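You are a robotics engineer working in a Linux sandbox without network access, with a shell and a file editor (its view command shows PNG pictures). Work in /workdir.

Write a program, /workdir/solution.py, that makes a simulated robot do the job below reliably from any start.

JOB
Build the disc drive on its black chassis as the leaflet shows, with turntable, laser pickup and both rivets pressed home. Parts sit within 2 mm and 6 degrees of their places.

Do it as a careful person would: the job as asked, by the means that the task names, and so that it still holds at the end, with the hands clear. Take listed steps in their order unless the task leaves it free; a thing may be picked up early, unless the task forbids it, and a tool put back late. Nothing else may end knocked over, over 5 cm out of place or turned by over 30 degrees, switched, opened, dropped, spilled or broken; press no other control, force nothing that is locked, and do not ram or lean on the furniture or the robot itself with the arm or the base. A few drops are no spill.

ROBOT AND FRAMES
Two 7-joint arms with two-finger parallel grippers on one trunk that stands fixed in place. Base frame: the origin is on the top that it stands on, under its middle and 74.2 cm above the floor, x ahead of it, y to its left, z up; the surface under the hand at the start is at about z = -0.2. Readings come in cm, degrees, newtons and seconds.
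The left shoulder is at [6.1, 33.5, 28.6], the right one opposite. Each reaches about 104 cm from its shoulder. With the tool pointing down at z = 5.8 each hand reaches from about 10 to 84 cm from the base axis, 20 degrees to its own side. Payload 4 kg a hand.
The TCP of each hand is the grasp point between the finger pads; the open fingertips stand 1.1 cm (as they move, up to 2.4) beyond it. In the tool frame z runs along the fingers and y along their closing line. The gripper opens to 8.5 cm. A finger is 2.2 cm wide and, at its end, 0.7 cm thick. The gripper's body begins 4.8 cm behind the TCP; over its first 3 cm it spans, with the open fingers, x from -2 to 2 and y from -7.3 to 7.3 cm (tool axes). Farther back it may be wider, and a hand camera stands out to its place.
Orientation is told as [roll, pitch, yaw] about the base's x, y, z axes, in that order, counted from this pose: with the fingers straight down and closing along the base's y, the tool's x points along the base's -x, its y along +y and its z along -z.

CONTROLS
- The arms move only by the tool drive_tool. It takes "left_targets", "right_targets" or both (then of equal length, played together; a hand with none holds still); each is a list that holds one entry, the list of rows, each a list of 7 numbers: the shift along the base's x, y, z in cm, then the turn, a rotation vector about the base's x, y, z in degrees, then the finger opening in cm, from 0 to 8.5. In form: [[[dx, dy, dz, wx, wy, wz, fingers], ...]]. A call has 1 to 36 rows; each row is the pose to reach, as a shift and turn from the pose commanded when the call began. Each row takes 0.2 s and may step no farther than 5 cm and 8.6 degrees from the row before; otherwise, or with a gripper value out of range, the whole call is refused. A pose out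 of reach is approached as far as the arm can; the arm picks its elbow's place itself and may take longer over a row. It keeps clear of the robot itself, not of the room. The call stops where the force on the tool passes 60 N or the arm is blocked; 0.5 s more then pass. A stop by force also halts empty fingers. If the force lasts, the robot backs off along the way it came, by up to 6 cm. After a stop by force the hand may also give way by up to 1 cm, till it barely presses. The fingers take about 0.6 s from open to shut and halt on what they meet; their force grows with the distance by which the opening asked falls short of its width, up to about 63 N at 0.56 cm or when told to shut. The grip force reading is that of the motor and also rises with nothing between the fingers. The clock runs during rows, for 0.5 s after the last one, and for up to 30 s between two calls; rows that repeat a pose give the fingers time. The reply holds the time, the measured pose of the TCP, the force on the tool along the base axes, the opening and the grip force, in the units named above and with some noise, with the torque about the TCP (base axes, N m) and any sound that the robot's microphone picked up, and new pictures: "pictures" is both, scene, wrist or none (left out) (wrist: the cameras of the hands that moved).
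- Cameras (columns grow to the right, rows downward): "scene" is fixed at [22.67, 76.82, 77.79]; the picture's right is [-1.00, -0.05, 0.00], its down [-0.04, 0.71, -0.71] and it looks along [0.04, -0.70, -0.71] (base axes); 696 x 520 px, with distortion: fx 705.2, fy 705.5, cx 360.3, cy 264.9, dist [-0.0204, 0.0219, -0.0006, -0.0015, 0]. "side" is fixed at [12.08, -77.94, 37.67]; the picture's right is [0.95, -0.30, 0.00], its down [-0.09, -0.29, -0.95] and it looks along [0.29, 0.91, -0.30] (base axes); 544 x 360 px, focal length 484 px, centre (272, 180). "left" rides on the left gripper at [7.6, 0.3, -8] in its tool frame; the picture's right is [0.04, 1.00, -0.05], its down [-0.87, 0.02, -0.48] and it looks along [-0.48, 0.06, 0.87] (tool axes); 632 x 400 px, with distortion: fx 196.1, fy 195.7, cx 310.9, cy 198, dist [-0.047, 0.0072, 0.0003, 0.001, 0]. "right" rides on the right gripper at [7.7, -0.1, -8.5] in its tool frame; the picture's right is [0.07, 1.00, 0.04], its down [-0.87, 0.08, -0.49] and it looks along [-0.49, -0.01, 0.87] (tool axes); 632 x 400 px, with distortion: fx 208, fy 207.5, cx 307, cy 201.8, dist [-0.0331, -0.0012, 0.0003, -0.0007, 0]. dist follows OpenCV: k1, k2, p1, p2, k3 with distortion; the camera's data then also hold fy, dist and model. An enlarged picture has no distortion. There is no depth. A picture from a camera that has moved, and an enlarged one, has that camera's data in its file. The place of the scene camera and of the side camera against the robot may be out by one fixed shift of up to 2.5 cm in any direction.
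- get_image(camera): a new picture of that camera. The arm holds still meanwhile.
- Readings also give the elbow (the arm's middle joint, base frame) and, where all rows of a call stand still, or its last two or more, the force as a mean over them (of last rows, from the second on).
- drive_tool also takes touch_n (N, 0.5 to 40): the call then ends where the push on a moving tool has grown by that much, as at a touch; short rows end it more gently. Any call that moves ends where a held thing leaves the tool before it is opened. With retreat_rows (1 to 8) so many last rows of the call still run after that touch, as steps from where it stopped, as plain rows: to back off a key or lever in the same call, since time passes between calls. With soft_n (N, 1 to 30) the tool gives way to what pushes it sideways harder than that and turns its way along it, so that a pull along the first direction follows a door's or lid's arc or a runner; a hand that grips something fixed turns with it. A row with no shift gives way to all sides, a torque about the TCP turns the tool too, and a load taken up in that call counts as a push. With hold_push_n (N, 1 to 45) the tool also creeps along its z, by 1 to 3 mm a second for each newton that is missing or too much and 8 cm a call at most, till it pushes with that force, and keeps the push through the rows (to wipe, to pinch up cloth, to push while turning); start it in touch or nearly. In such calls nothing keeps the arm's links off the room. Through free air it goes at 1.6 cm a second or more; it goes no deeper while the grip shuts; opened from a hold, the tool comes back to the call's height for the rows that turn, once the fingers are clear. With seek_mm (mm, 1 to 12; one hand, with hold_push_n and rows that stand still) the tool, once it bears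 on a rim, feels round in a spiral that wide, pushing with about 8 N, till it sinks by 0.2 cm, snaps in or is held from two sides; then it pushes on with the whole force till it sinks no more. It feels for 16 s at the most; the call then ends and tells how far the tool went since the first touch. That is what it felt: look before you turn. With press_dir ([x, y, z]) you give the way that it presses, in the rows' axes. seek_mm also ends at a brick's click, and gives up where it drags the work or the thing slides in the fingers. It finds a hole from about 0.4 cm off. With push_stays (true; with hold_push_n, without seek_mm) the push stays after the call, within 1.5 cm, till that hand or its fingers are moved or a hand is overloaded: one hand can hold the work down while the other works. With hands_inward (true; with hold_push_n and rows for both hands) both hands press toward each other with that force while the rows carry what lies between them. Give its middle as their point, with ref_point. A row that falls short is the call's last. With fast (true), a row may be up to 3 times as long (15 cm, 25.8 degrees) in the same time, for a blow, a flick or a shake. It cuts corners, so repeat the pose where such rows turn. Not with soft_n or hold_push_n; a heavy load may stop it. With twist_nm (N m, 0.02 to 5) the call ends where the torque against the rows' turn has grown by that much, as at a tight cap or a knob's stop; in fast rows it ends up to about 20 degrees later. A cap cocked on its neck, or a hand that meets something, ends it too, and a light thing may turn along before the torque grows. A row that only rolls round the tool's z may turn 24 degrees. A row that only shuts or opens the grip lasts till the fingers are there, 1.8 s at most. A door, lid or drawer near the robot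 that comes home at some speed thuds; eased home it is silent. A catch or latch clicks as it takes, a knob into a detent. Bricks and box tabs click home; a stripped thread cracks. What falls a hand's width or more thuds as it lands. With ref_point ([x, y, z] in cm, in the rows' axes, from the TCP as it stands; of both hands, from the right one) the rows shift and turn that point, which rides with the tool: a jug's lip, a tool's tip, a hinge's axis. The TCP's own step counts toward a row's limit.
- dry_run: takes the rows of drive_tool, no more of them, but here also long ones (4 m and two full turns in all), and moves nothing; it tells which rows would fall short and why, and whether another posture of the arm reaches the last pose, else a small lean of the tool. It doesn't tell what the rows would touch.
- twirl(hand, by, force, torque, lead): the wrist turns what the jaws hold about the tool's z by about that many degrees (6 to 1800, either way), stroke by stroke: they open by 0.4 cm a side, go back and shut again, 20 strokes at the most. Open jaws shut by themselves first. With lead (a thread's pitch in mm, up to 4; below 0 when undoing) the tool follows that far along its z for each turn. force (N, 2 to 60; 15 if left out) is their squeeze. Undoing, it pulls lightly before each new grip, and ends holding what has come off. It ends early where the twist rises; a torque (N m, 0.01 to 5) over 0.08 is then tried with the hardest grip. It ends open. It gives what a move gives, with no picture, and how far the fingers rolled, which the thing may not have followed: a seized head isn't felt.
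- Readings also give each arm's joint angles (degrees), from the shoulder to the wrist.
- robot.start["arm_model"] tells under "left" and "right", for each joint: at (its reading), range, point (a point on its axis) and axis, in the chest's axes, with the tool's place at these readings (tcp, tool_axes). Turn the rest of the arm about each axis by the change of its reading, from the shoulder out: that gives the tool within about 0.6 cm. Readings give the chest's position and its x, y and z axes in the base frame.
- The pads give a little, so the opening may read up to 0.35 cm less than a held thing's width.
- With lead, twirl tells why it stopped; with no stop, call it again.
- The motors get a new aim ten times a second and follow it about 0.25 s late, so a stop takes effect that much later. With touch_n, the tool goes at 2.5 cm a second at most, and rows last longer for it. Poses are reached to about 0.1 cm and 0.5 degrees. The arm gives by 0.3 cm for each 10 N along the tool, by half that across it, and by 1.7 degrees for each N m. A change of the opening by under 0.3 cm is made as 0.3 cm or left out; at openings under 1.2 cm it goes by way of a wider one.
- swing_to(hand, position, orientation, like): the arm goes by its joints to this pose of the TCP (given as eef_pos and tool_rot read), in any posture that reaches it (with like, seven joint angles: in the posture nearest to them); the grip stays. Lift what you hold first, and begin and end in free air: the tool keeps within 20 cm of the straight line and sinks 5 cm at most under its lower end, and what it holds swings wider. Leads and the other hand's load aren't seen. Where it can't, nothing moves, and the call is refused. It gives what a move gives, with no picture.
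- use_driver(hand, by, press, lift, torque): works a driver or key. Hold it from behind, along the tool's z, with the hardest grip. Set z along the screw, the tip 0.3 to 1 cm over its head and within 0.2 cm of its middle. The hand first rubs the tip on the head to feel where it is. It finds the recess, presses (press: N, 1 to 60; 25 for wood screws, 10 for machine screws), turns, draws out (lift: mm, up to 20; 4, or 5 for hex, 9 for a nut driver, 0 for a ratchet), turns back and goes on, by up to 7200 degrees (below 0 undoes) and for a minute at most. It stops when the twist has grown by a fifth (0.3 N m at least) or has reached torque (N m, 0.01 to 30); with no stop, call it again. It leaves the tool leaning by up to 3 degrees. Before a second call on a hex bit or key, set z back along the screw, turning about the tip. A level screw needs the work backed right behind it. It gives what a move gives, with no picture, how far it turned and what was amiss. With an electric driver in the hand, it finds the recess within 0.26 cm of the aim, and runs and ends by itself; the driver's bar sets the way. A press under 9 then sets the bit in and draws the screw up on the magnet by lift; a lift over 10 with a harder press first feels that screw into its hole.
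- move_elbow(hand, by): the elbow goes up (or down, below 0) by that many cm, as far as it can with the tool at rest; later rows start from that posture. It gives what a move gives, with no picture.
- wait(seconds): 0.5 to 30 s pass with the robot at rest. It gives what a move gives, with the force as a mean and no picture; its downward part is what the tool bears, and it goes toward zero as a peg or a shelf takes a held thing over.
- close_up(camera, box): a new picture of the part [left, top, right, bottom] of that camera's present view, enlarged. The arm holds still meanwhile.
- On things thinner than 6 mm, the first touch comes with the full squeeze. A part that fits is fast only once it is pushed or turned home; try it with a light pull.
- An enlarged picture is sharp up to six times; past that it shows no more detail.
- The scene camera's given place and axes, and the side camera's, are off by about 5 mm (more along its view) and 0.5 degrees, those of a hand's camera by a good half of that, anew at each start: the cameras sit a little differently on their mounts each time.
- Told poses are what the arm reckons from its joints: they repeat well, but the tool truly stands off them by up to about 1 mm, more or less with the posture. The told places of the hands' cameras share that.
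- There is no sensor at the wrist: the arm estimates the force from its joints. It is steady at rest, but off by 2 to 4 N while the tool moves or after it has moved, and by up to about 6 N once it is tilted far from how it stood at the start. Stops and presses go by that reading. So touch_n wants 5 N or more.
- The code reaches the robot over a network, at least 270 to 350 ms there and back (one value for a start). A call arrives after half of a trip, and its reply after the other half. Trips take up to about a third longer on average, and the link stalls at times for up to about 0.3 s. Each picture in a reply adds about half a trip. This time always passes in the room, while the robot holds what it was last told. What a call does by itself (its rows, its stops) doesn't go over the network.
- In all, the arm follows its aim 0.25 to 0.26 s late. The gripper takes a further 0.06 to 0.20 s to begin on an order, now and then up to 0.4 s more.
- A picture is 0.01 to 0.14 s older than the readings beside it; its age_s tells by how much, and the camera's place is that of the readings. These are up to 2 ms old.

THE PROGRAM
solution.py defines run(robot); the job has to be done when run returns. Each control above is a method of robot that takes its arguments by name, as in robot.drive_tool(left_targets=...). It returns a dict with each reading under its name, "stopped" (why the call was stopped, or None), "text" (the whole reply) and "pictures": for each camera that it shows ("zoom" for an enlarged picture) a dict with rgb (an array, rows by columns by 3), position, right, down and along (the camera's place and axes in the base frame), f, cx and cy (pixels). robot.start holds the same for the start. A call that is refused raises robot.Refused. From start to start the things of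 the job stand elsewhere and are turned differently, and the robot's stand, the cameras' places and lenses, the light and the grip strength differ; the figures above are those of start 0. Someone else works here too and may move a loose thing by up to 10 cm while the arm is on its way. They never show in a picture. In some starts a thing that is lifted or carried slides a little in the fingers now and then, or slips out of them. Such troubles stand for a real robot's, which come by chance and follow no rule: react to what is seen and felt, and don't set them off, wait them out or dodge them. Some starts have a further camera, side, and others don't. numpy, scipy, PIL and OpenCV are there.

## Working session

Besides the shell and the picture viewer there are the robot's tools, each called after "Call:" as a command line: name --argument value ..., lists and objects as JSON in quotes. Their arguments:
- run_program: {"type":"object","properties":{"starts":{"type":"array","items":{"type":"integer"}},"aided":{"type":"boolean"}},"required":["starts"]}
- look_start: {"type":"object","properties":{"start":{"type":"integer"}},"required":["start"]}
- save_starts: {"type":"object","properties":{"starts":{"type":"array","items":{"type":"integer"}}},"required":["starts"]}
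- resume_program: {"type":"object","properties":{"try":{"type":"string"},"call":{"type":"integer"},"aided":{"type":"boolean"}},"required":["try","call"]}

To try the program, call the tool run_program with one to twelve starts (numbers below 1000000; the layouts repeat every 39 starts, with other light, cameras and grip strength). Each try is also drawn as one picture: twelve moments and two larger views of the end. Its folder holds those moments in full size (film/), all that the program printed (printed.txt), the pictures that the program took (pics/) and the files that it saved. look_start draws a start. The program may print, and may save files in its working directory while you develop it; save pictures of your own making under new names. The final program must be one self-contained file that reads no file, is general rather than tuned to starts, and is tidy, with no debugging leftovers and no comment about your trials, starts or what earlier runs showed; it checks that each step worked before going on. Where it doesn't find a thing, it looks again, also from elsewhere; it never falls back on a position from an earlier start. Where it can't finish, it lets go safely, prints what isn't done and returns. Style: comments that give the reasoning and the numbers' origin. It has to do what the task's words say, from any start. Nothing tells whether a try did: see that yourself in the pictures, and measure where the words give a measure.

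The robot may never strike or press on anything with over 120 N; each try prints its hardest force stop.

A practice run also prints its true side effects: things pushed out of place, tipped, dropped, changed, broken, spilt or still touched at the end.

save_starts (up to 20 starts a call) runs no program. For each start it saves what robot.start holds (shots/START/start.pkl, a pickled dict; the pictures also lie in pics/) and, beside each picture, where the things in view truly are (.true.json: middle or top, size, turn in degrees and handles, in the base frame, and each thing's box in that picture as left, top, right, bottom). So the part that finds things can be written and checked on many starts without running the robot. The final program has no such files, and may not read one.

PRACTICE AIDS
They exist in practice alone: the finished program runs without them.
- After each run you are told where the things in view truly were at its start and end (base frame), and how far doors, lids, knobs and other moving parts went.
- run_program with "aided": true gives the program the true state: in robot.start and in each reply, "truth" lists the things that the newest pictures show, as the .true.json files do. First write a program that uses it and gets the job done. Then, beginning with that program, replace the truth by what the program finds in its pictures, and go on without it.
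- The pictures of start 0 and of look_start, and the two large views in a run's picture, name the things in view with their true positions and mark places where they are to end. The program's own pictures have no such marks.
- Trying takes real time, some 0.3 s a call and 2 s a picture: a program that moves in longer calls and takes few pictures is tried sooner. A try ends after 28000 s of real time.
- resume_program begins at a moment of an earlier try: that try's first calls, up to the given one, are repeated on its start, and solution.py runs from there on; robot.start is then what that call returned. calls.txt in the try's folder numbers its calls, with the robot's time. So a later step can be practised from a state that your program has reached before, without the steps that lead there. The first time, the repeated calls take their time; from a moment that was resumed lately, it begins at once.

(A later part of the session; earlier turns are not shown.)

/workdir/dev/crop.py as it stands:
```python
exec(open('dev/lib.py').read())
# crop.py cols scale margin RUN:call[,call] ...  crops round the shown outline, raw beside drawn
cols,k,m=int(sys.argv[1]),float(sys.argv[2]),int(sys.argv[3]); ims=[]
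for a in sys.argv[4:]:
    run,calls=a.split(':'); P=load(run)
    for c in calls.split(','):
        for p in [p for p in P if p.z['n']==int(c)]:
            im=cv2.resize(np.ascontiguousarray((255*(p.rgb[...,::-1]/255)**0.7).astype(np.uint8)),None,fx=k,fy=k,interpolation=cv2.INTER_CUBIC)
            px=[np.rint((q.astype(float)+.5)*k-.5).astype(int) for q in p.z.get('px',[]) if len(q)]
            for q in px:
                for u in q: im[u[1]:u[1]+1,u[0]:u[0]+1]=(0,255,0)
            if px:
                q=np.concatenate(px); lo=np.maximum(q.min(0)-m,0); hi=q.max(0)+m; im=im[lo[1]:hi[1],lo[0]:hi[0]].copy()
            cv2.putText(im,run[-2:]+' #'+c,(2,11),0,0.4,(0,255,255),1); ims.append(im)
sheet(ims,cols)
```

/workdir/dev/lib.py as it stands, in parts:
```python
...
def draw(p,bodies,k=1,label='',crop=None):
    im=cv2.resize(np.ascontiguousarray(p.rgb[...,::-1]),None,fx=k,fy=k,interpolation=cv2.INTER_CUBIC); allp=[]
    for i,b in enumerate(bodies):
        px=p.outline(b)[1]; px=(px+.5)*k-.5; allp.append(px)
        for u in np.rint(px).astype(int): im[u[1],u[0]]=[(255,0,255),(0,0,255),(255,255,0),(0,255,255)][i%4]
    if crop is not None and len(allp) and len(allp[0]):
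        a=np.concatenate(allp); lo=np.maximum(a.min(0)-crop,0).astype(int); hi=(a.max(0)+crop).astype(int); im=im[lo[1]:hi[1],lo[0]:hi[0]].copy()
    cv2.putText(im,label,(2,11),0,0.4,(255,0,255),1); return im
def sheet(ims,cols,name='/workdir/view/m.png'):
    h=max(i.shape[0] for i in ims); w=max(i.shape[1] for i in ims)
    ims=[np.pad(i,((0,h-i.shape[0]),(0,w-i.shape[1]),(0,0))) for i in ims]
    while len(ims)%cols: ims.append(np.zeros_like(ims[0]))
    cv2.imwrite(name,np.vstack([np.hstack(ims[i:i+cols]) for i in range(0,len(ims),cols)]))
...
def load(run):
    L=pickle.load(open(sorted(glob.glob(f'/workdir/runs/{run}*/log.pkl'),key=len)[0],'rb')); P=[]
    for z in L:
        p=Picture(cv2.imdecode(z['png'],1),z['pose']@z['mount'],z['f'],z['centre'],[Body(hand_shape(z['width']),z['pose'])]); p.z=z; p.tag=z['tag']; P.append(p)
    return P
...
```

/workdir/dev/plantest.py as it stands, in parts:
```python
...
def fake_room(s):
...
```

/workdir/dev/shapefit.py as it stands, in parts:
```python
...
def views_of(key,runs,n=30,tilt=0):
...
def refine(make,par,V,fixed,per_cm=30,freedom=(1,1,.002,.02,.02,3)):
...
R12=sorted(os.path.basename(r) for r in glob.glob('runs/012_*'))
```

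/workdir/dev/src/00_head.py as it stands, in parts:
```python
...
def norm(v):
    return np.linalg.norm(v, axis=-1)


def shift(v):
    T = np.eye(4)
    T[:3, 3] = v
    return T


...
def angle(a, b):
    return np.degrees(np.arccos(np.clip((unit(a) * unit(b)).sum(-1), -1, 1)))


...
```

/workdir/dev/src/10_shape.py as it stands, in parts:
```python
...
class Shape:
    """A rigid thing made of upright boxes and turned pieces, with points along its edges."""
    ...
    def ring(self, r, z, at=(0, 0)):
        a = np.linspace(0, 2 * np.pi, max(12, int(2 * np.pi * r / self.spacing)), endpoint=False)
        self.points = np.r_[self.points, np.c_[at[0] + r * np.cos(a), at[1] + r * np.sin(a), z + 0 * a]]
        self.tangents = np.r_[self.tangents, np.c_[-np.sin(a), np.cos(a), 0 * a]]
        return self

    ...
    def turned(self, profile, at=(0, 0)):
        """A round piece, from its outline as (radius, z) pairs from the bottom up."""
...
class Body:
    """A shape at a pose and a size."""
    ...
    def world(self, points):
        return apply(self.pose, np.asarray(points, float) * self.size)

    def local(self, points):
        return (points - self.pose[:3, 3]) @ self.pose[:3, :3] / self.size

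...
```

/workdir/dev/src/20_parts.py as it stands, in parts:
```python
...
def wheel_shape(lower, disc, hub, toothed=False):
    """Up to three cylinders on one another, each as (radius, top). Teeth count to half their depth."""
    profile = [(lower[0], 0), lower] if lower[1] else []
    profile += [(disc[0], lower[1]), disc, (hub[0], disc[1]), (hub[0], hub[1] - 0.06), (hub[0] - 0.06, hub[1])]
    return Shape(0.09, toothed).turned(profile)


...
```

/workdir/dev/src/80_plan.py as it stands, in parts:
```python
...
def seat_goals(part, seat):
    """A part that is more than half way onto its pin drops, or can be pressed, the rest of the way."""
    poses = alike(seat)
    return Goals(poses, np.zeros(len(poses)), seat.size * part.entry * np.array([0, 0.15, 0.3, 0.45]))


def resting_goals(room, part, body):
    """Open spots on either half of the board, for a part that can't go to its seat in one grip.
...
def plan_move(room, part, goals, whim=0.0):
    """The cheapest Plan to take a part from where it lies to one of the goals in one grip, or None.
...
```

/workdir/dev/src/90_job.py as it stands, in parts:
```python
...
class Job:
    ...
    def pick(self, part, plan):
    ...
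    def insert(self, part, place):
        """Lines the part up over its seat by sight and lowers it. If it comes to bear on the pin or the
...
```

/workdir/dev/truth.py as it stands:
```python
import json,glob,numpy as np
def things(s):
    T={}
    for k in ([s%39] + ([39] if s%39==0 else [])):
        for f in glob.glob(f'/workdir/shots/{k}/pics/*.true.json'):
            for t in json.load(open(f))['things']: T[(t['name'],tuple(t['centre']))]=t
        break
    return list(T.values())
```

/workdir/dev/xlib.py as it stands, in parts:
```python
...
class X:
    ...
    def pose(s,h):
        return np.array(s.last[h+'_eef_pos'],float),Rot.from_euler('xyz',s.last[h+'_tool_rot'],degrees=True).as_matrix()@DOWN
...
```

View /workdir/view/m.png

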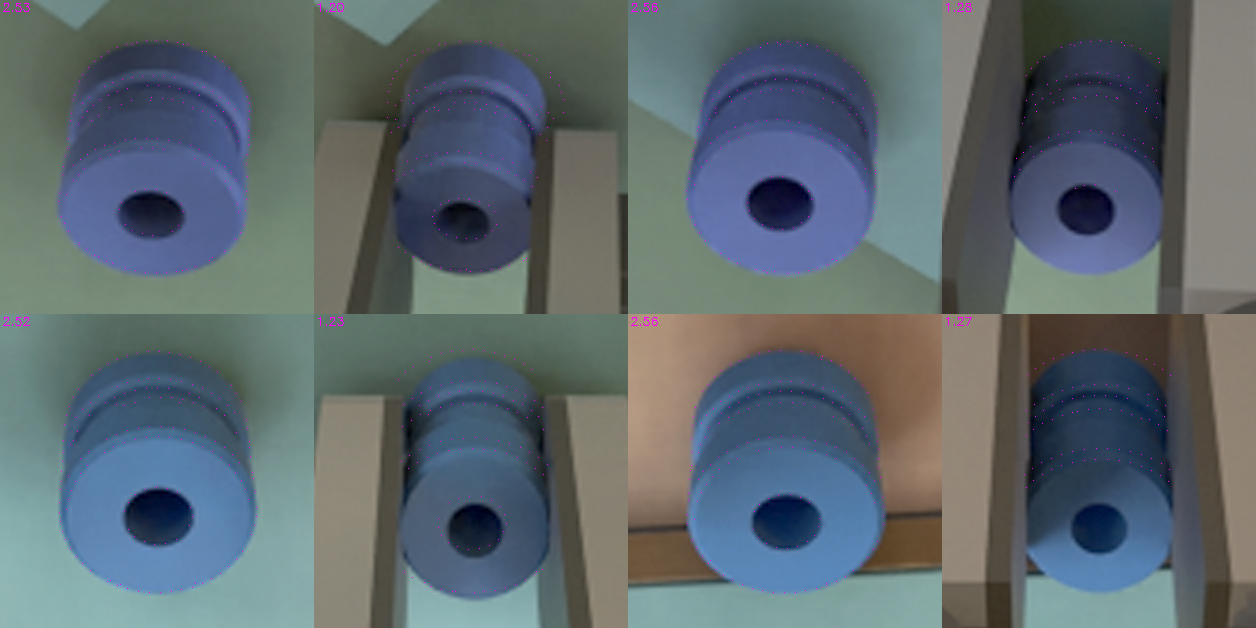

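```bash
cd /workdir && for r in runs/012_*; do dev/lg $(basename $r) | awk -v r=$(basename $r) '/^==/{n=$2" "$3} /^gripped/{g=1} /^in hand/{if(p!=""){ if($3>1.35*p) print r,n,(g?"grip":"seat"),p,$0; p=""; g=0} else p=$3}'; done | grep -v 'start20 turn' | cut -c10-; for r in runs/012_*; do echo $(dev/lg $(basename $r) | awk '/^==/{n=substr($2,1,2) substr($3,1,2)} /^gripped/&&n!~/bl|or/{printf "%s %.2f/%d ",n,$3-$2,$4}' | cut -c1-170); done; grep -h -B3 'left the tool' runs/012_*/log.txt | cut -c1-250
```

```text
11 double gear seat 0.2 in hand 0.56 0.68 73.18 [0.01 -0.01 -0.53 -0.3 0.09 0]
12 front blue seat 0.44 in hand 0.6 0.8 37.09 [-0.04 -0.13 -0.02 -3.97 0.74 -0.04]
12 rear orange grip 0.23 in hand 0.32 0.27 -11.49 [0.13 0.13 0 6.35 -6.27 0.03]
12 front orange seat 0.39 in hand 0.56 0.68 39.65 [-0.1 -0.16 -0.1 -3.59 0.89 0.01]
12 motor frame grip 0.44 in hand 0.63 0.66 366.41 [0.02 0.03 -0.11 -0.17 -0.12 -0.09]
12 motor frame grip 0.33 in hand 0.63 0.67 342.66 [-0.03 0.04 -0.15 -1.09 -0.43 0.02]
12 rear rivet grip 0.39 in hand 0.53 0.75 16.37 [-0.15 0.02 -0.01 0.03 4.65 -0.47]
2 front blue seat 0.39 in hand 0.64 0.7 55.03 [0.19 -0.05 -0.12 -1.73 2.7 0.01]
20 front orange seat 0.34 in hand 0.6 0.78 49.26 [-0.04 0.05 -0.28 -1.27 -3.75 -0.05]
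20 motor frame seat 0.19 in hand 0.65 0.69 385.26 [-0.01 -0.06 -0.06 -8.61 0.57 0.28]
20 motor frame seat 0.19 in hand 0.65 0.59 333.8 [0 -0.08 -0.03 -8.45 0.27 -0.16]
20 motor frame seat 0.29 in hand 0.66 0.67 388.18 [-0.01 -0.02 -0.03 -4.39 0.19 0.17]
20 motor frame seat 0.29 in hand 0.66 0.67 389.64 [0 -0.04 -0.01 -4.7 0.5 0.07]
22 disc clamper seat 0.24 in hand 0.58 0.79 70.54 [-0.01 0.03 -0.38 -1.94 1.41 -0.02]
4 clamp bridge grip 0.38 in hand 0.62 0.7 161.88 [-0.05 0.09 0.11 0.68 -0.51 0.03]
6 rear orange seat 0.18 in hand 0.51 0.58 28.31 [-0.06 0.14 -0.4 0.94 -2.44 0]
6 laser pickup seat 0.18 in hand 0.72 0.84 155.46 [0.02 0 -0.26 0.31 -0.88 -0.4]
9 large gear seat 0.27 in hand 0.57 0.89 96.35 [0.01 0.07 -0.4 1.32 0.03 0]
lage 0.00/25 doge -0.01/27 bepu -0.01/25
lage -0.02/18 doge -0.02/18 bepu -0.02/19
lage -0.02/17 lage -0.02/21 doge -0.02/21 bepu -0.02/22 mofr -0.03/22 mofr -0.03/17 tu0 -0.01/17 lapi 0.00/22 clbr -0.03/21 dicl -0.02/17 reri -0.03/20 reri -0.01/17
lage -0.01/29 doge -0.02/23 bepu -0.02/24 mofr -0.01/31 tu0 0.00/30 lapi 0.00/38 clbr 0.01/30 dicl -0.01/30 reri 0.00/24 reri 0.00/31 reri 0.00/27 reri 0.00/32 reri 0.00/
lage 0.00/23 doge -0.02/17 bepu -0.02/17 mofr -0.02/22 mofr -0.02/20 tu0 0.00/22 tu1 0.00/17 tu2 0.00/22 tu3 0.00/19 tu4 -0.05/18 tu5 0.00/22 tu6 0.00/17 tu7 0.00/17
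lage -0.02/23 doge 0.00/24 bepu 0.00/25 mofr 0.03/24 tu0 0.01/24 lapi 0.00/25 clbr -0.01/24 dicl -0.05/19 reri -0.01/22 frri -0.01/23
lage -0.01/35 doge -0.05/34 bepu -0.05/34
lage -0.04/19 doge -0.01/17 bepu -0.01/16
lage -0.04/25 doge -0.01/32 bepu -0.01/25 mofr -0.03/26 tu0 -0.06/25 lapi -0.03/32 clbr -0.03/26 dicl -0.04/25 reri -0.03/32 frri -0.03/28
lage -0.01/32 doge -0.02/32 bepu -0.02/34 mofr 0.01/32 tu0 -0.03/30 lapi -0.01/37 clbr -0.01/31 dicl -0.04/34 reri 0.01/30 frri 0.01/27 frri 0.05/37 frri 0.01/29
lage -0.03/26 doge -0.03/33 bepu 0.02/28 mofr 0.01/26 tu0 -0.04/25 lapi 0.01/32 clbr -0.02/35 dicl -0.03/26
lage -0.01/18 doge -0.01/18 bepu -0.01/19 mofr 0.02/23 tu0 -0.01/18 lapi 0.02/25 clbr 0.01/20 dicl -0.01/20 reri 0.01/22 reri 0.01/21 frri 0.01/19 frri -0.04/22 frri -0.0
in hand 0.52 0.83 70.14 [0.07, -0.0, -0.0, -0.01, 0.01, -0.03]
in hand 0.54 0.87 73.44 [0.03, -0.05, -0.03, -0.96, 0.81, -0.0]
  #89 192/302s r drive 3  [41.64, 25.39, 5.77] [0.1, -0.1, -127.0] F [-0.1, -1.0, -0.5] w 1.56 17.8 q [58, 65, -1, 41, 1, 73, -6]  
  #90 195/306s r drive 8  [31.92, 2.3, 8.41] [0.0, -0.3, -127.9] F [0.4, -0.8, 0.0] w 1.2 0.1 q [51, 34, -3, 105, 3, 40, -4] stopped in row 8 (right hand): the held thing left the tool; the commanded pose is now the measured one 
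TROUBLE the right hand stopped on its way: stopped in row 8 (right hand): the held thing left the tool; the commanded pose is now the measured one
--
in hand 0.44 0.37 123.2 [0.06, -0.04, -0.0, -0.19, -0.07, 0.17]
in hand 0.63 0.66 366.41 [0.02, 0.03, -0.11, -0.17, -0.12, -0.09]
  #275 466/681s r drive 3  [47.24, -21.8, 4.59] [0.1, 0.4, 104.0] F [0.3, -0.6, -4.1] w 5.6 21.8 q [26, 38, 15, 109, -16, 34, -76]  
  #276 468/682s r drive 8  [39.49, -9.98, 11.2] [0.0, 0.4, 98.1] F [0.6, -1.2, -0.5] w 5.2 0.0 q [50, 29, 22, 110, -14, 43, -101] stopped in row 4 (right hand): the held thing left the tool; the commanded pose is now the measured one 
TROUBLE the right hand stopped on its way: stopped in row 4 (right hand): the held thing left the tool; the commanded pose is now the measured one
```

```bash
cd /workdir
cat dev/plantest.py; dev/lg 012_start1 | sed -n '/== rear blue damper 0/,/== rear blue damper 2/p' | grep -v '^  #' ; dev/lg 012_start1 | grep -E '^(leaflet|lay_out|scan)' | cut -c1-250; python3 - <<'E'
import cv2,glob
ims=[cv2.imread(sorted(glob.glob(f'/workdir/runs/012_start{s}/film/*'))[-1]) for s in (1,6,12,3)]
print([i.shape for i in ims], sorted(glob.glob('/workdir/runs/012_start1/film/*')))
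E
```

```text
exec(open('dev/lib.py').read())
def kind(p): return {'damper':'rubber damper','rivet':'push rivet','turntable':'disc turntable'}.get(p.name.split()[-1],p.name)
class Rb: pass
def fake_room(s):
    rb=Rb(); rb.start=pickle.load(open(f'shots/{s}/start.pkl','rb')); room=Room(rb); ch=true_chassis(s); lay_out(room,ch)
    room.things['leaflet']=Body(LEAFLET_BULK,behind_board(room)@shift((5,0,0)))
    for a in room.arms: a.pose=a.park
    T=things(s)
    for part in PARTS:
        c=[t for t in T if t['name']==kind(part)]
        if not c: continue
        t=c[0]; T.remove(t); b=Body(part.shape,turn(t['yaw']*Z)@turn(t['tilt']*Y),ch.size); b=b.at(moved(b.pose,t['centre']-b.middle))
        lv=min((room.table,ch.pose[2,3]),key=lambda l:abs(l-b.lowest)); room.things[part]=b.at(moved(b.pose,(lv-b.lowest)*Z))
    return room,ch
if __name__=='__main__':
  for s in map(int,sys.argv[1:]):
    try: room,ch=fake_room(s)
    except IndexError: continue
    o=[]
    for part in PARTS:
        seat=Body(part.shape,ch.pose@shift(np.multiply(part.seat,ch.size)),ch.size)
        if part in room.things:
            t0=time.time(); p=plan_move(room,part,seat_goals(part,seat)); st=''
            if p is None: p=plan_move(room,part,resting_goals(room,part,room.things[part])); st='STAGE '
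            nm=part.name.split()[-1][:4]
            if p is None: o.append(nm+' NONE')
            else:
                room.arm=p.arm
                l=[angle(q.pose[:3,2],-Z) for q in(p.pick,p.place)]
                if len(sys.argv)<4 or st or p.cost>8 or time.time()-t0>4: o.append('%s%s %s c%.0f l%.0f/%.0f lift%.1f sp%.1f/%.1f %.0fs'%(st,nm,p.arm.side[0],p.cost,*l,p.place.lift,p.pick.opening-p.width,p.place.opening-p.width,time.time()-t0))
        room.things[part]=seat
    print(s,' | '.join(o),flush=True)
== rear blue damper 0
inspect 0.87 0.97 47.07
inspect 0.7 0.81 81.78
grounded [-0.08 0.04 -0.24 -0.32 2.17 0]
lies [50.52 14.65 -0.46] 0 0.0
TROUBLE the fingers can't get at the rear blue damper
== rear blue damper 1
inspect 0.97 0.97 38.99
inspect 0.71 0.86 74.24
grounded [-0.05 -0.05 -0.19 -0.41 1.04 0]
lies [50.51 14.57 -0.46] 0 0.0
TROUBLE the fingers can't get at the rear blue damper
== rear blue damper 2
lay_out [34.16 -9.12 0.6] -94.02 0.93 [0 0 0 0 0 0] [1 1 1]
lay_out [33.95 -9.13 -0.15] -94.19 0.95 [-0.12 -0.01 -0.44 0.13 0.16 0.19] [1.03 1 1.1]
lay_out [33.92 -9.09 -0.27] -94.23 0.95 [-0.24 0.07 0.32 0.01 0.21 -0.11] [1 1.03 1.16]
leaflet True [2.8 17.99 -0.9] 0.94
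scan [43.89 17.25 -0.27] (14 False) 50s [('large gear' [46.5 16.8 0.2]) ('double gear' [32.2 11.5 -0.4]) ('belt pulley' [42.4 5.5 -0.2]) ('rear blue damper' [50.4 14.7 -1.1]) ('front blue damper' [50.8 14.7 -0.1]) ('rear rivet' [37.2 16.7 0.2])]
scan [22.95 18.8 -0.27] (14 False) 19s [('rear orange damper' [27 10.9 0.4]) ('front orange damper' [25.5 19.2 -0.4]) ('disc clamper' [18.8 6.2 -0.9])]
scan [21.62 0.85 -0.27] (14 False) 17s []
scan [42.56 -0.7 -0.27] (14 False) 12s []
scan [41.24 -18.65 -0.27] (14 False) 20s [('motor frame' [37.5 -27.5 0.5])]
scan [20.29 -17.1 -0.27] (14 False) 10s [('turntable' [27.7 -28.4 0]) ('clamp bridge' [22.9 -27.4 0.4]) ('front rivet' [16.4 -20.4 -0.3])]
scan [18.97 -35.06 -0.27] (14 False) 2s [('laser pickup' [15.1 -38.3 0])]
[(400, 640, 3), (400, 640, 3), (400, 640, 3), (400, 640, 3)] ['/workdir/runs/012_start1/film/00_0s.png', '/workdir/runs/012_start1/film/01_18s.png', '/workdir/runs/012_start1/film/02_45s.png', '/workdir/runs/012_start1/film/03_63s.png', '/workdir/runs/012_start1/film/04_91s.png', '/workdir/runs/012_start1/film/05_113s.png', '/workdir/runs/012_start1/film/06_149s.png', '/workdir/runs/012_start1/film/07_176s.png', '/workdir/runs/012_start1/film/08_209s.png', '/workdir/runs/012_start1/film/09_311s.png', '/workdir/runs/012_start1/film/10_409s.png', '/workdir/runs/012_start1/film/11_485s.png']
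```

```bash
cd /workdir && cat > dev/t.py <<'E'
exec(open('dev/lib.py').read())
ims=[]
P=load('012_start1'); i=[i for i,p in enumerate(P) if norm(p.z['point']-(43.89,17.25,-.27))<.1][0]
ims.append(np.ascontiguousarray(P[i].rgb[...,::-1]))
for r,key in (('012_start1','rear blue'),('012_start6','rear rivet'),('012_start12','front rivet')):
    Q=[p for p in load(r) if key in p.tag]; a=[draw(p,[],1) for p in Q[:4]]; a=[cv2.resize(x,(316,200)) for x in a]; ims.append(np.vstack([np.hstack(a[:2]),np.hstack(a[2:])]))
sheet(ims,2)
for t in things(1): print(t['name'],t['centre'],t['tilt'])
E
OMP_NUM_THREADS=1 python3 dev/t.py
```

```text
rubber damper [50.5, 14.6, -0.3] 0
rubber damper [19.7, 22.3, -0.3] 0
rubber damper [27.0, 10.8, 0.6] 0
rubber damper [25.5, 18.9, 0.6] 0
motor frame [37.4, -27.5, 0.8] 0
large gear [46.6, 16.7, 0.8] 0
double gear [32.9, 11.5, 1.1] 0
belt pulley [42.7, 5.7, 1.0] 0
clamp bridge [22.8, -27.4, 0.5] 0
disc clamper [19.0, 6.2, 0.5] 31
laser pickup [15.1, -38.4, -0.2] 0
disc turntable [27.6, -28.2, 0.6] 0
push rivet [16.3, -20.5, -0.3] 90
push rivet [37.2, 16.7, 0.6] 90
drive chassis [33.9, -9.1, 2.8] 0
teal job board [33.0, -9.0, 0.3] 0
```

View /workdir/view/m.png

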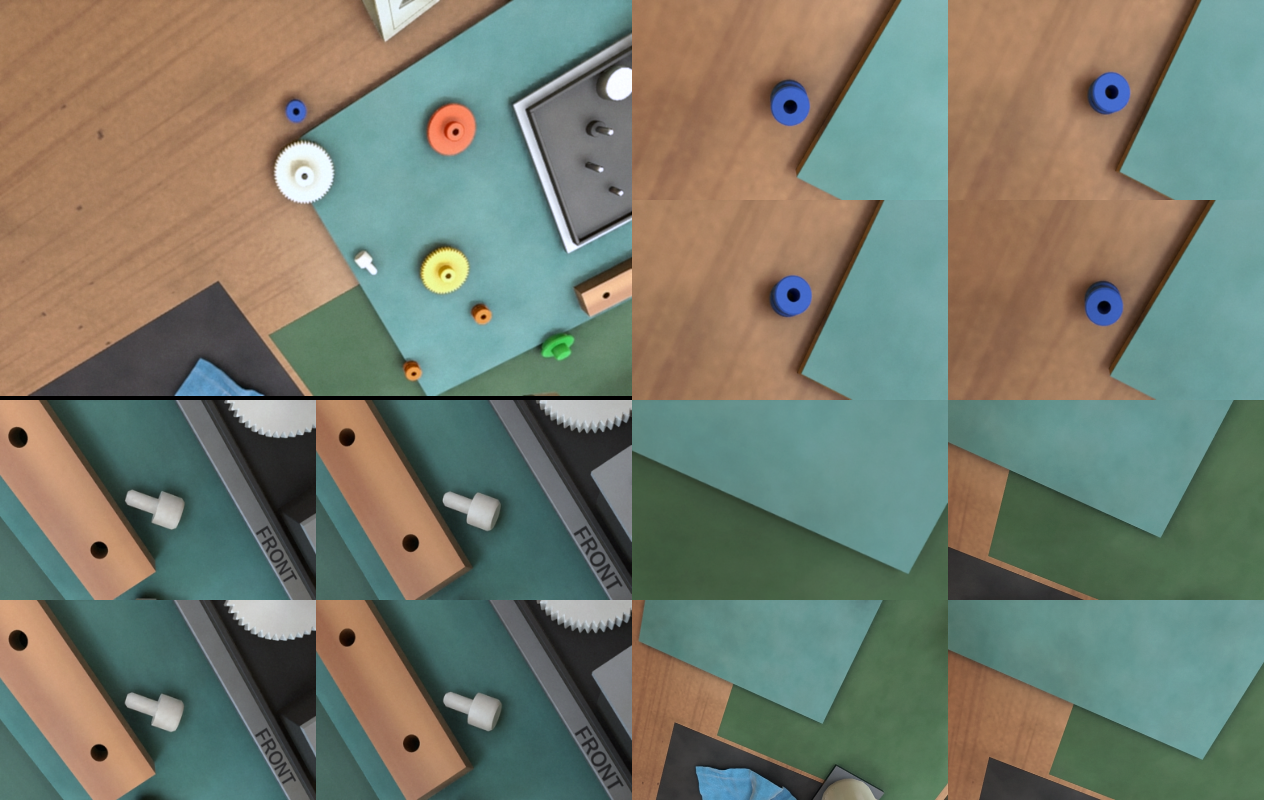

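```bash
cd /workdir && dev/lg 012_start6 | grep -E '^(scan.*rivet)' | cut -c1-250; dev/lg 012_start6 | sed -n '/== rear rivet 0/,/== rear rivet 1/p' | grep -v '^  #'; echo; dev/lg 012_start12 | grep -E '^(scan.*rivet)' | cut -c1-250;  dev/lg 012_start12 | sed -n '/== rear rivet 0/,/== front rivet 3/p' | grep -E '^(==|scan|lies|TROU|insp|plan)' | cut -c1-200; python3 - <<'E'
import sys; sys.path.insert(0,'dev')
from truth import things
for s in 6,12:
  for t in things(s):
    if 'rivet' in t['name']: print(s,t['name'],t['centre'],t['tilt'])
E
```

```text
scan [22.46 -6.29 0.56] (14 False) 42s [('disc clamper' [17.6 -19 -0.2]) ('rear rivet' [25.3 -10.8 1.1]) ('front rivet' [23 -14.7 1.3])]
== rear rivet 0
inspect 0.77 0.87 64.89
inspect 0.74 0.85 127.52
grounded [0 0 -0.05 -0.48 -0.36 0.03]
lies [25.33 -10.67 1.22] 89.36 0.91
TROUBLE the fingers can't get at the rear rivet
== rear rivet 1

scan [20.14 22.07 -0.11] (14 False) 16s [('rear orange damper' [16.1 21.6 -1]) ('front orange damper' [29.1 11.8 0]) ('rear rivet' [23.1 22.8 0.2]) ('front rivet' [23.3 22.9 0.9])]
scan [22.02 4.16 -0.11] (14 False) 3s [('front rivet' [25.2 1.5 0.4])]
== rear rivet 0
inspect 0.57 0.83 27.08
inspect 0.65 0.86 79.76
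lies [23.33 22.75 0.57] 87.9 0.93
plan False 11.79 right 2.1 0 0
== rear rivet 1
inspect 0.69 0.88 56.53
inspect 0.64 0.8 85.01
lies [31.96 15.06 0.63] 86.63 1.0
plan True 16.07 right 11.63 75.03 0.19
== front rivet 0
inspect 0.09 0.15 -65.27
TROUBLE the front rivet isn't where it was
== front rivet 1
scan [23.27 22.93 -0.11] (7 True) 1s []
scan [23.27 22.93 -0.11] (13 True) 2s []
scan [29.27 22.93 -0.11] (8 True) 1s []
scan [17.27 22.93 -0.11] (8 True) 1s []
scan [23.27 16.93 -0.11] (8 True) 1s []
scan [46.67 -29.44 -0.11] (14 False) 2s []
scan [25.78 -31.64 -0.11] (14 False) 1s []
scan [23.9 -13.74 -0.11] (14 False) 3s []
scan [44.78 -11.54 -0.11] (14 False) 2s []
scan [42.9 6.36 -0.11] (14 False) 1s []
scan [22.02 4.16 -0.11] (14 False) 3s [('front rivet' [25.2 1.5 0.4])]
inspect 0.65 0.77 39.12
inspect 0.69 0.81 105.22
lies [25.2 1.48 0.57] 88.78 0.93
TROUBLE the fingers can't get at the front rivet
== front rivet 2
inspect 0.64 0.78 37.94
inspect 0.71 0.82 112.1
lies [25.2 1.49 0.54] 90.23 0.89
TROUBLE the fingers can't get at the front rivet
== front rivet 3
6 push rivet [22.8, -14.8, 1.3] 90
6 push rivet [25.2, -10.8, 1.3] 90
12 push rivet [25.2, 1.5, 0.6] 90
12 push rivet [23.2, 22.9, 0.6] 90
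```

```bash
cd /workdir && dev/lg 012_start3 | sed -n '/== front blue damper 0/,/== front blue damper 2/p' | cut -c1-170; echo; dev/lg 012_start2 | sed -n '/== rear rivet 0/,/== rear rivet 3/p' | grep -v '^in\|^gr\|^bef' | cut -c1-170 | tail -22
```

```text
== front blue damper 0
  #157 282/457s r drive 16  [26.24 21.92 9.97] [-13.9 5.3 -70.4] F [0.5 -2.8 -0.7] w 8.46 0.1 q [49 57 -31 63 13 70 36]  
  #158 284/459s r move_ 1 {'by': 3.23855947200763} [26.29 21.9 10.01] [-13.9 5.4 -70.6] F [0.7 -1.2 -0.7] w 8.46 0 q [57 53 -11 63 -4 69 47]  
  #159 286/460s r drive 7  [22.48 29.06 9.6] [-11.3 18.9 -32] F [-0.7 -3 -0.8] w 8.46 0.1 q [58 65 -22 41 0 82 80]  
inspect 0.83 0.89 73.09
  #161 289/463s r drive 8  [19.96 26.41 10.5] [22 0.2 -0.1] F [1.5 -1.7 -1.7] w 8.46 0 q [60 42 -20 92 17 26 91]  
inspect 0.69 0.7 108.96
grounded [-0.01 0 -0.1 -0.31 0.6 0]
lies [16.56 32.37 1.19] 0 0.91
plan True 5.34 right 15 14.94 0.0
TROUBLE the right hand found no way to its goal
  #163 296/476s r drive 1  [19.98 26.41 10.46] [22 0.3 -0.1] F [1.6 -1.7 -1.8] w 8.46 0 q [60 42 -20 92 17 26 91]  
  #164 298/477s r drive 2  [20 26.42 13.46] [22 0.3 -0.1] F [0.3 -1.2 -0.3] w 8.46 0.1 q [59 39 -22 91 16 30 92]  
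== front blue damper 1
  #165 300/478s r drive 4  [23.89 30.44 10.08] [0.1 22 0.1] F [0.5 -1.5 -2] w 8.46 0 q [59 69 -25 31 3 88 109]  
inspect 0.84 0.91 76.48
  #167 302/481s r drive 4  [19.99 26.4 10.36] [22.1 0 0.1] F [1 -1.5 -2.2] w 8.46 0.2 q [59 42 -22 93 20 26 89]  
inspect 0.75 0.76 137.36
grounded [0 0.02 -0.12 -0.05 -0.39 0]
lies [16.54 32.37 1.19] 0 0.91
plan True 5.32 right 15 14.94 0.0
  #169 310/496s r drive 21  [18.22 29.7 29.42] [11 13.3 -34.5] F [0.6 0 -0.6] w 2.61 0 q [63 37 -23 60 7 68 61]  
  #170 311/497s r drive 10  [18.24 29.69 29.46] [11.1 13.3 -34.4] F [0.6 0.1 -0.5] w 2.61 0.1 q [63 37 -23 60 7 68 61]  
  #171 312/498s r drive 10  [18.24 29.69 29.45] [11.1 13.3 -34.4] F [0.6 0.1 -0.5] w 2.61 0.1 q [63 37 -23 60 7 68 61]  
TROUBLE the right hand found no way to its goal
  #172 313/499s r drive 1  [18.24 29.69 29.44] [11.1 13.3 -34.4] F [0.6 0 -0.5] w 3.08 0.1 q [63 37 -23 60 7 68 61]  
  #173 314/499s r drive 2  [18.23 29.71 29.57] [11.1 13.3 -34.4] F [0.4 0 -0.8] w 3.08 0 q [63 37 -23 60 7 68 61]  
== front blue damper 2

  #326 570/797s l move_ 1 {'by': 3.42342876139616} [33.99 0.64 4.12] [-0.2 15 -120.1] F [1.4 0.5 0.2] w 1.29 31.1 q [70 42 17 103 2 41 -117]  
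  #327 572/799s l drive 6 {'touch_n': 7} [33.96 0.67 3.12] [-0.3 15 -120.1] F [1 -0.1 1.5] w 1.29 30.6 q [70 43 17 103 1 40 -117]  
  #328 574/800s l drive 1  [33.96 0.66 3.13] [-0.2 15 -120.1] F [1.1 -0.1 1.4] w 2.24 0.1 q [70 43 17 103 1 40 -117]  
  #329 575/801s l drive 3  [33.96 0.62 6.64] [-0.2 14.9 -120.1] F [1.7 0.7 -0.7] w 2.24 0 q [70 39 18 103 2 45 -117]  
== rear rivet 2
  #330 577/802s l drive 2  [32.16 -3.83 13.85] [0.2 0.2 -120.2] F [1.6 1.3 0.1] w 8.48 0.1 q [62 30 11 100 -7 50 -107]  
  #332 579/805s l drive 3  [31.81 -8.51 10.3] [-11.4 19 -121.9] F [1.4 0.3 1.2] w 8.48 0.1 q [71 50 15 72 0 77 -119]  
lies [33.95 1.02 0.79] 89.51 0.91
plan True 23.06 right 14.51 75.01 0.58
  #334 590/825s l drive 20  [38.58 65.54 35.98] [-0.1 0.1 -135] F [0.5 0.3 0.9] w 8.48 0 q [-30 20 22 72 -7 88 6]  
  #335 595/828s r drive 17  [37.98 -0.5 6.74] [1.2 -13.7 -126.2] F [0.9 0.3 -0.7] w 2.27 0 q [48 45 1 88 1 60 6]  
  #336 596/829s r drive 2  [34.8 2.34 5.08] [0.2 -14.5 -120.2] F [0.1 -0.3 -0.7] w 2.27 0 q [51 47 0 87 2 59 6]  
  #338 600/832s r drive 8 {'touch_n': 7} [34.7 2.35 2.81] [0.1 -14.5 -120.8] F [1 -0.3 0.1] w 2.27 0.1 q [51 49 0 88 2 56 5]  
  #339 601/834s r drive 1  [34.69 2.37 2.84] [0.1 -14.4 -120.8] F [0.3 0.6 0.3] w 1.29 27.9 q [51 49 0 88 2 56 5]  
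  #341 603/839s r drive 3  [34.6 2.35 5.35] [0.1 -14.4 -120.8] F [0.2 0.8 -1.3] w 1.29 28.2 q [52 46 0 87 1 59 6]  
TROUBLE the right hand found no way to its goal
  #342 606/845s r drive 4  [34.58 2.36 8.37] [0.1 -14.4 -120.8] F [1.3 0.3 -0.9] w 1.29 28.5 q [52 44 0 86 1 63 6]  
  #343 607/846s r drive 1  [35.15 2.76 4.14] [0 -14.9 -121.6] F [1.1 0.3 -0.1] w 1.29 28.1 q [52 49 0 85 1 60 5]  
  #344 609/848s r drive 6 {'touch_n': 7} [35.11 2.71 3.12] [0.1 -14.8 -121.6] F [0 0.3 0.4] w 1.29 28.2 q [52 49 0 86 1 58 5]  
  #345 610/849s r drive 1  [35.1 2.7 3.11] [0.1 -14.8 -121.6] F [-0.2 0.4 0.5] w 2.44 0.1 q [52 49 0 86 1 58 5]  
  #346 612/850s r drive 3  [35.13 2.74 6.6] [0.1 -14.8 -121.6] F [1.6 -0.7 -1.4] w 2.44 0 q [52 46 0 85 1 62 5]  
== rear rivet 3
```

```bash
cd /workdir && cat > dev/t.py <<'E'
__name__='x'
exec(open('dev/plantest.py').read())
ims=[]
for s,key in (6,'rear rivet'),(12,'front rivet'):
    room,ch=fake_room(s)
    for part in PARTS[:-2]: room.things[part]=Body(part.shape,ch.pose@shift(np.multiply(part.seat,ch.size)),ch.size)
    p=[p for p in load('012_start%d'%s) if key in p.tag and 'bodies' in p.z][0]
    b=Body(RIVET,*p.z['bodies'][0]); part=PARTS[-1]; room.things[part]=b; del room.things[PARTS[-2]]
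    print(ch.local(b.world([(0,0,0),(0,0,1.75)])))
    ims.append(draw(p,[b,room.things['block'],ch],2))
    for g in (seat_goals(part,Body(part.shape,ch.pose@shift(np.multiply(part.seat,ch.size)),ch.size)),resting_goals(room,part,b)):
        pl=plan_move(room,part,g); print(len(g.poses),pl and (pl.cost,pl.arm.side,angle(pl.pick.pose[:3,2],-Z),angle(pl.place.pose[:3,2],-Z)))
    for name in list(room.things):
        if name is part: continue
        k=room.things.pop(name) if name!='board' else None
        if k is None: continue
        if norm(k.middle-b.middle)<k.radius+4:
            pl=plan_move(room,part,g); print('without',getattr(name,'name',name),pl and pl.cost)
        room.things[name]=k
sheet(ims,2)
E
OMP_NUM_THREADS=1 python3 dev/t.py
```

```text
[[ -5.59 -10.79   0.61]
 [ -4.2   -9.73   0.63]]
24 None
288 None
without stands None
without chassis None
without block 5.387162438224486
without outskirts None
[[-28.22 -10.23   0.2 ]
 [-27.89  -9.56   1.8 ]]
24 (np.float64(7.062947203566038), 'right', np.float64(25.28243391247832), np.float64(0.0))
288 (np.float64(9.468990314633809), 'right', np.float64(21.396667528483956), np.float64(14.999999999999996))
without stands 8.818066689110553
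without outskirts 9.468990314633809
```

View /workdir/view/m.png

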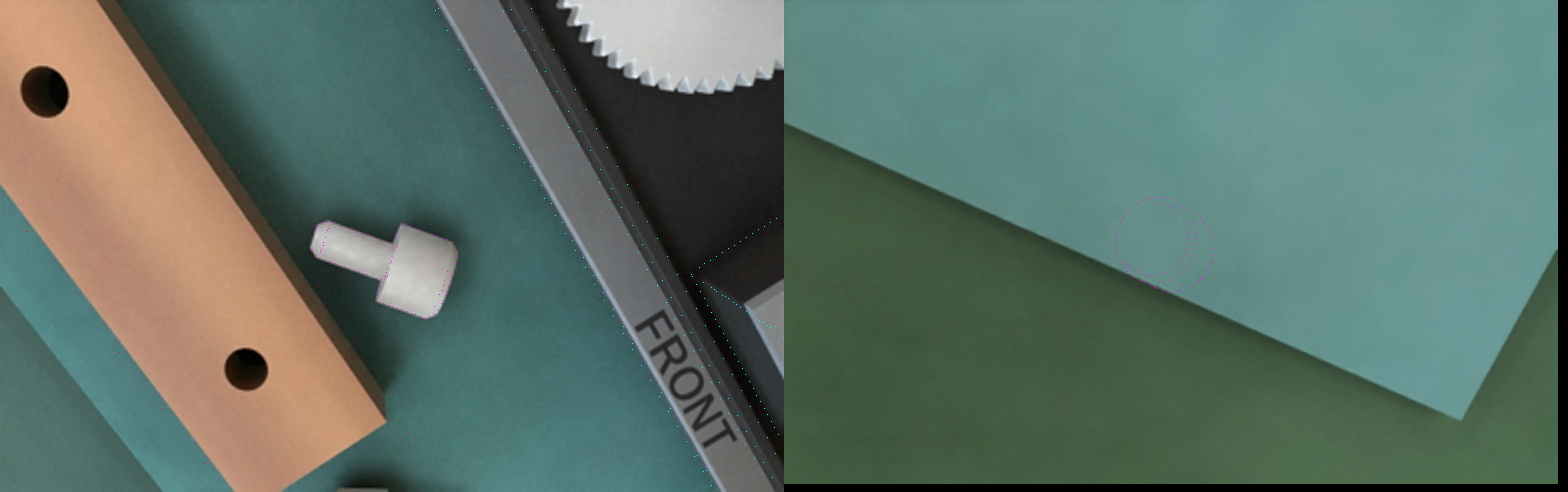

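```bash
cd /workdir && cat > dev/t2.py <<'E'
exec(open('dev/shapefit.py').read())
def damper(R,H,c,a,rh,ci): return Shape(0.09).turned([(R-c,0),(R,c),(R,a-ci),(R-ci,a),(.6,a),(.6,H-a),(R-ci,H-a),(R,H-a+ci),(R,H-c),(R-c,H)]).ring(rh,0).ring(rh,H)
def frame(L,W,t,s0,s1,sw,sz,mr,mz,mx,rl,ro,rz,hr,px,x0,x1,bw,bz):
    shape = Shape(0.1).box((-L, L), (-W, W), (0, t)).box((s0, s1), (-sw, sw), (0.5, sz))
    shape.turned([(mr, t), (mr, mz), (0.19, mz), (0.19, 1.65), (0.12, 1.8)], (-mx, 0))
    for side in (-1, 1):
        shape.box((-rl, rl), (side * W, side * ro), (0, rz))
        shape.ring(hr, t, (4.6, side * 2)).ring(hr, t, (-4.6, side * 2))
        shape.turned([(0.2, sz), (0.2, 1.45), (0.13, 1.6)], (px, side * 0.8))
    for x in (-x0, x1): shape.box((x - 0.15, x + 0.15), (-bw, bw), (t, bz))
    return shape
def bridge(W,L,t,r,ri,rl,rz,h1,h2):
    shape = Shape(0.1, twofold=True).box((-W, W), (-L, L), (0, t)).ring(r, t)
    for side in (-1, 1):
        shape.box((side * ri, side * W), (-rl, rl), (t, rz)); shape.ring(h1, t, (0, side * 5.2)).ring(h2, t, (side * 1.2, side * 5.2))
    return shape
def whl(toothed,bore=True):
    def f(r0,z0,r1,z1,r2,z2,rh):
        s=wheel_shape((r0,z0),(r1,z1),(r2,z2),toothed); return s.ring(rh,z2) if bore else s
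    return f
W=lambda *a: dict(zip('r0 z0 r1 z1 r2 z2 rh'.split(),a))
def tt(R,z,r0,r1,H): return Shape(0.08).turned([(R, 0), (R, z), (r0, z), (r1, H)])
def riv(r0,z0,r1,z1,R,z2,r3,H): return Shape(0.08).turned([(r0, 0), (r1, z0), (r1, z1), (R, z1), (R, z2), (r3, H)])
J=dict(damper=(damper,dict(R=.8,H=1.4,c=.06,a=.58,rh=.28,ci=.06),()),
 frame=(frame,dict(L=5.6,W=2.7,t=.28,s0=.4,s1=2.8,sw=1.5,sz=1,mr=1.18,mz=1.05,mx=2.8,rl=3.6,ro=2.85,rz=1.2,hr=.295,px=2,x0=.85,x1=3.95,bw=1.4,bz=.93),()),
 bridge=(bridge,dict(W=2.2,L=6.2,t=.3,r=1.39,ri=2,rl=4,rz=1.1,h1=.335,h2=.225),()),
 clamper=(whl(False,False),W(1.32,.65,1.7,.97,.8,2,0),('rh',)),pulley=(whl(False),W(.78,.65,1.9,1.23,.7,2.2,.28),('r0',)),
 turntable=(tt,dict(R=1.4,z=.9,r0=.75,r1=.58,H=1.3),()),rivet=(riv,dict(r0=.2,z0=.18,r1=.3,z1=1.3,R=.65,z2=2.2,r3=.55,H=2.3),()))
for k in sys.argv[1:]:
    print(k); V=views_of(k,[r for r in R12 if not r.endswith('20')],24,90*(k=='rivet'))
    if k=='damper': V=[v for v in views_of(k,R12,999) if v[0].z['width']>2][::2]
    ims=refine(*J[k][:2],V,J[k][2]); sheet([cv2.resize(i,(400,400),interpolation=cv2.INTER_AREA) for i in ims[:6]],3,f'view/{k}.png')
E
(OMP_NUM_THREADS=1 python3 dev/t2.py damper clamper pulley turntable rivet > /tmp/a.txt 2>&1 &) ; OMP_NUM_THREADS=1 timeout 570 python3 dev/t2.py bridge frame > /tmp/b.txt 2>&1; cat /tmp/a.txt /tmp/b.txt
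```

```text
damper
18 start 0.669
end 0.722 {'R': 0.8, 'H': 1.42, 'c': 0.055, 'a': 0.515, 'rh': 0.28, 'ci': 0.07}
free fit [-0.01  0.02 -0.04  0.04 -0.12 -0.  ] [0.03 0.04 0.06 0.51 0.23 0.  ]
clamper
14 start 0.494
end 0.580 {'r0': 1.18, 'z0': 0.63, 'r1': 1.66, 'z1': 0.96, 'r2': 0.77, 'z2': 2.01, 'rh': 0.0}
free fit [-0.01 -0.01  0.02 -0.09  0.05 -0.  ] [0.06 0.02 0.1  0.59 1.79 0.  ]
pulley
22 start 0.656
end 0.738 {'r0': 0.78, 'z0': 0.71, 'r1': 1.9, 'z1': 1.165, 'r2': 0.7, 'z2': 2.23, 'rh': 0.26}
free fit [-0.    0.    0.01  0.17  0.03  0.  ] [0.02 0.02 0.05 0.37 0.46 0.  ]
turntable
14 start 0.673
end 0.698 {'R': 1.4, 'z': 0.91, 'r0': 0.72, 'r1': 0.58, 'H': 1.32}
free fit [-0.   -0.01 -0.03 -0.07 -0.16  0.  ] [0.03 0.03 0.05 0.27 0.33 0.  ]
rivet
38 start 0.611
end 0.620 {'r0': 0.21, 'z0': 0.14, 'r1': 0.3, 'z1': 1.3, 'R': 0.65, 'z2': 2.2, 'r3': 0.55, 'H': 2.3}
free fit [-0.07 -0.07 -0.1   0.13 -0.01 -0.17] [0.19 0.17 0.26 1.53 0.93 1.06]
bridge
14 start 0.605
end 0.735 {'W': 2.205, 'L': 6.205, 't': 0.4, 'r': 1.38, 'ri': 2.02, 'rl': 3.98, 'rz': 1.06, 'h1': 0.335, 'h2': 0.22}
free fit [ 0.   -0.01  0.01 -0.02 -0.3  -0.01] [0.01 0.03 0.04 0.11 0.16 0.02]
frame
14 start 0.587
end 0.670 {'L': 5.54, 'W': 2.68, 't': 0.27, 's0': 0.4, 's1': 2.8, 'sw': 1.475, 'sz': 0.98, 'mr': 1.18, 'mz': 1.07, 'mx': 2.8, 'rl': 3.56, 'ro': 2.81, 'rz': 1.23, 'hr': 0.295, 'px': 2.0, 'x0': 0.85, 'x1': 3.93, 'bw': 1.37, 'bz': 0.93}
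free fit [-0.01 -0.   -0.01  0.01 -0.09  0.  ] [0.01 0.03 0.04 0.08 0.15 0.03]
```

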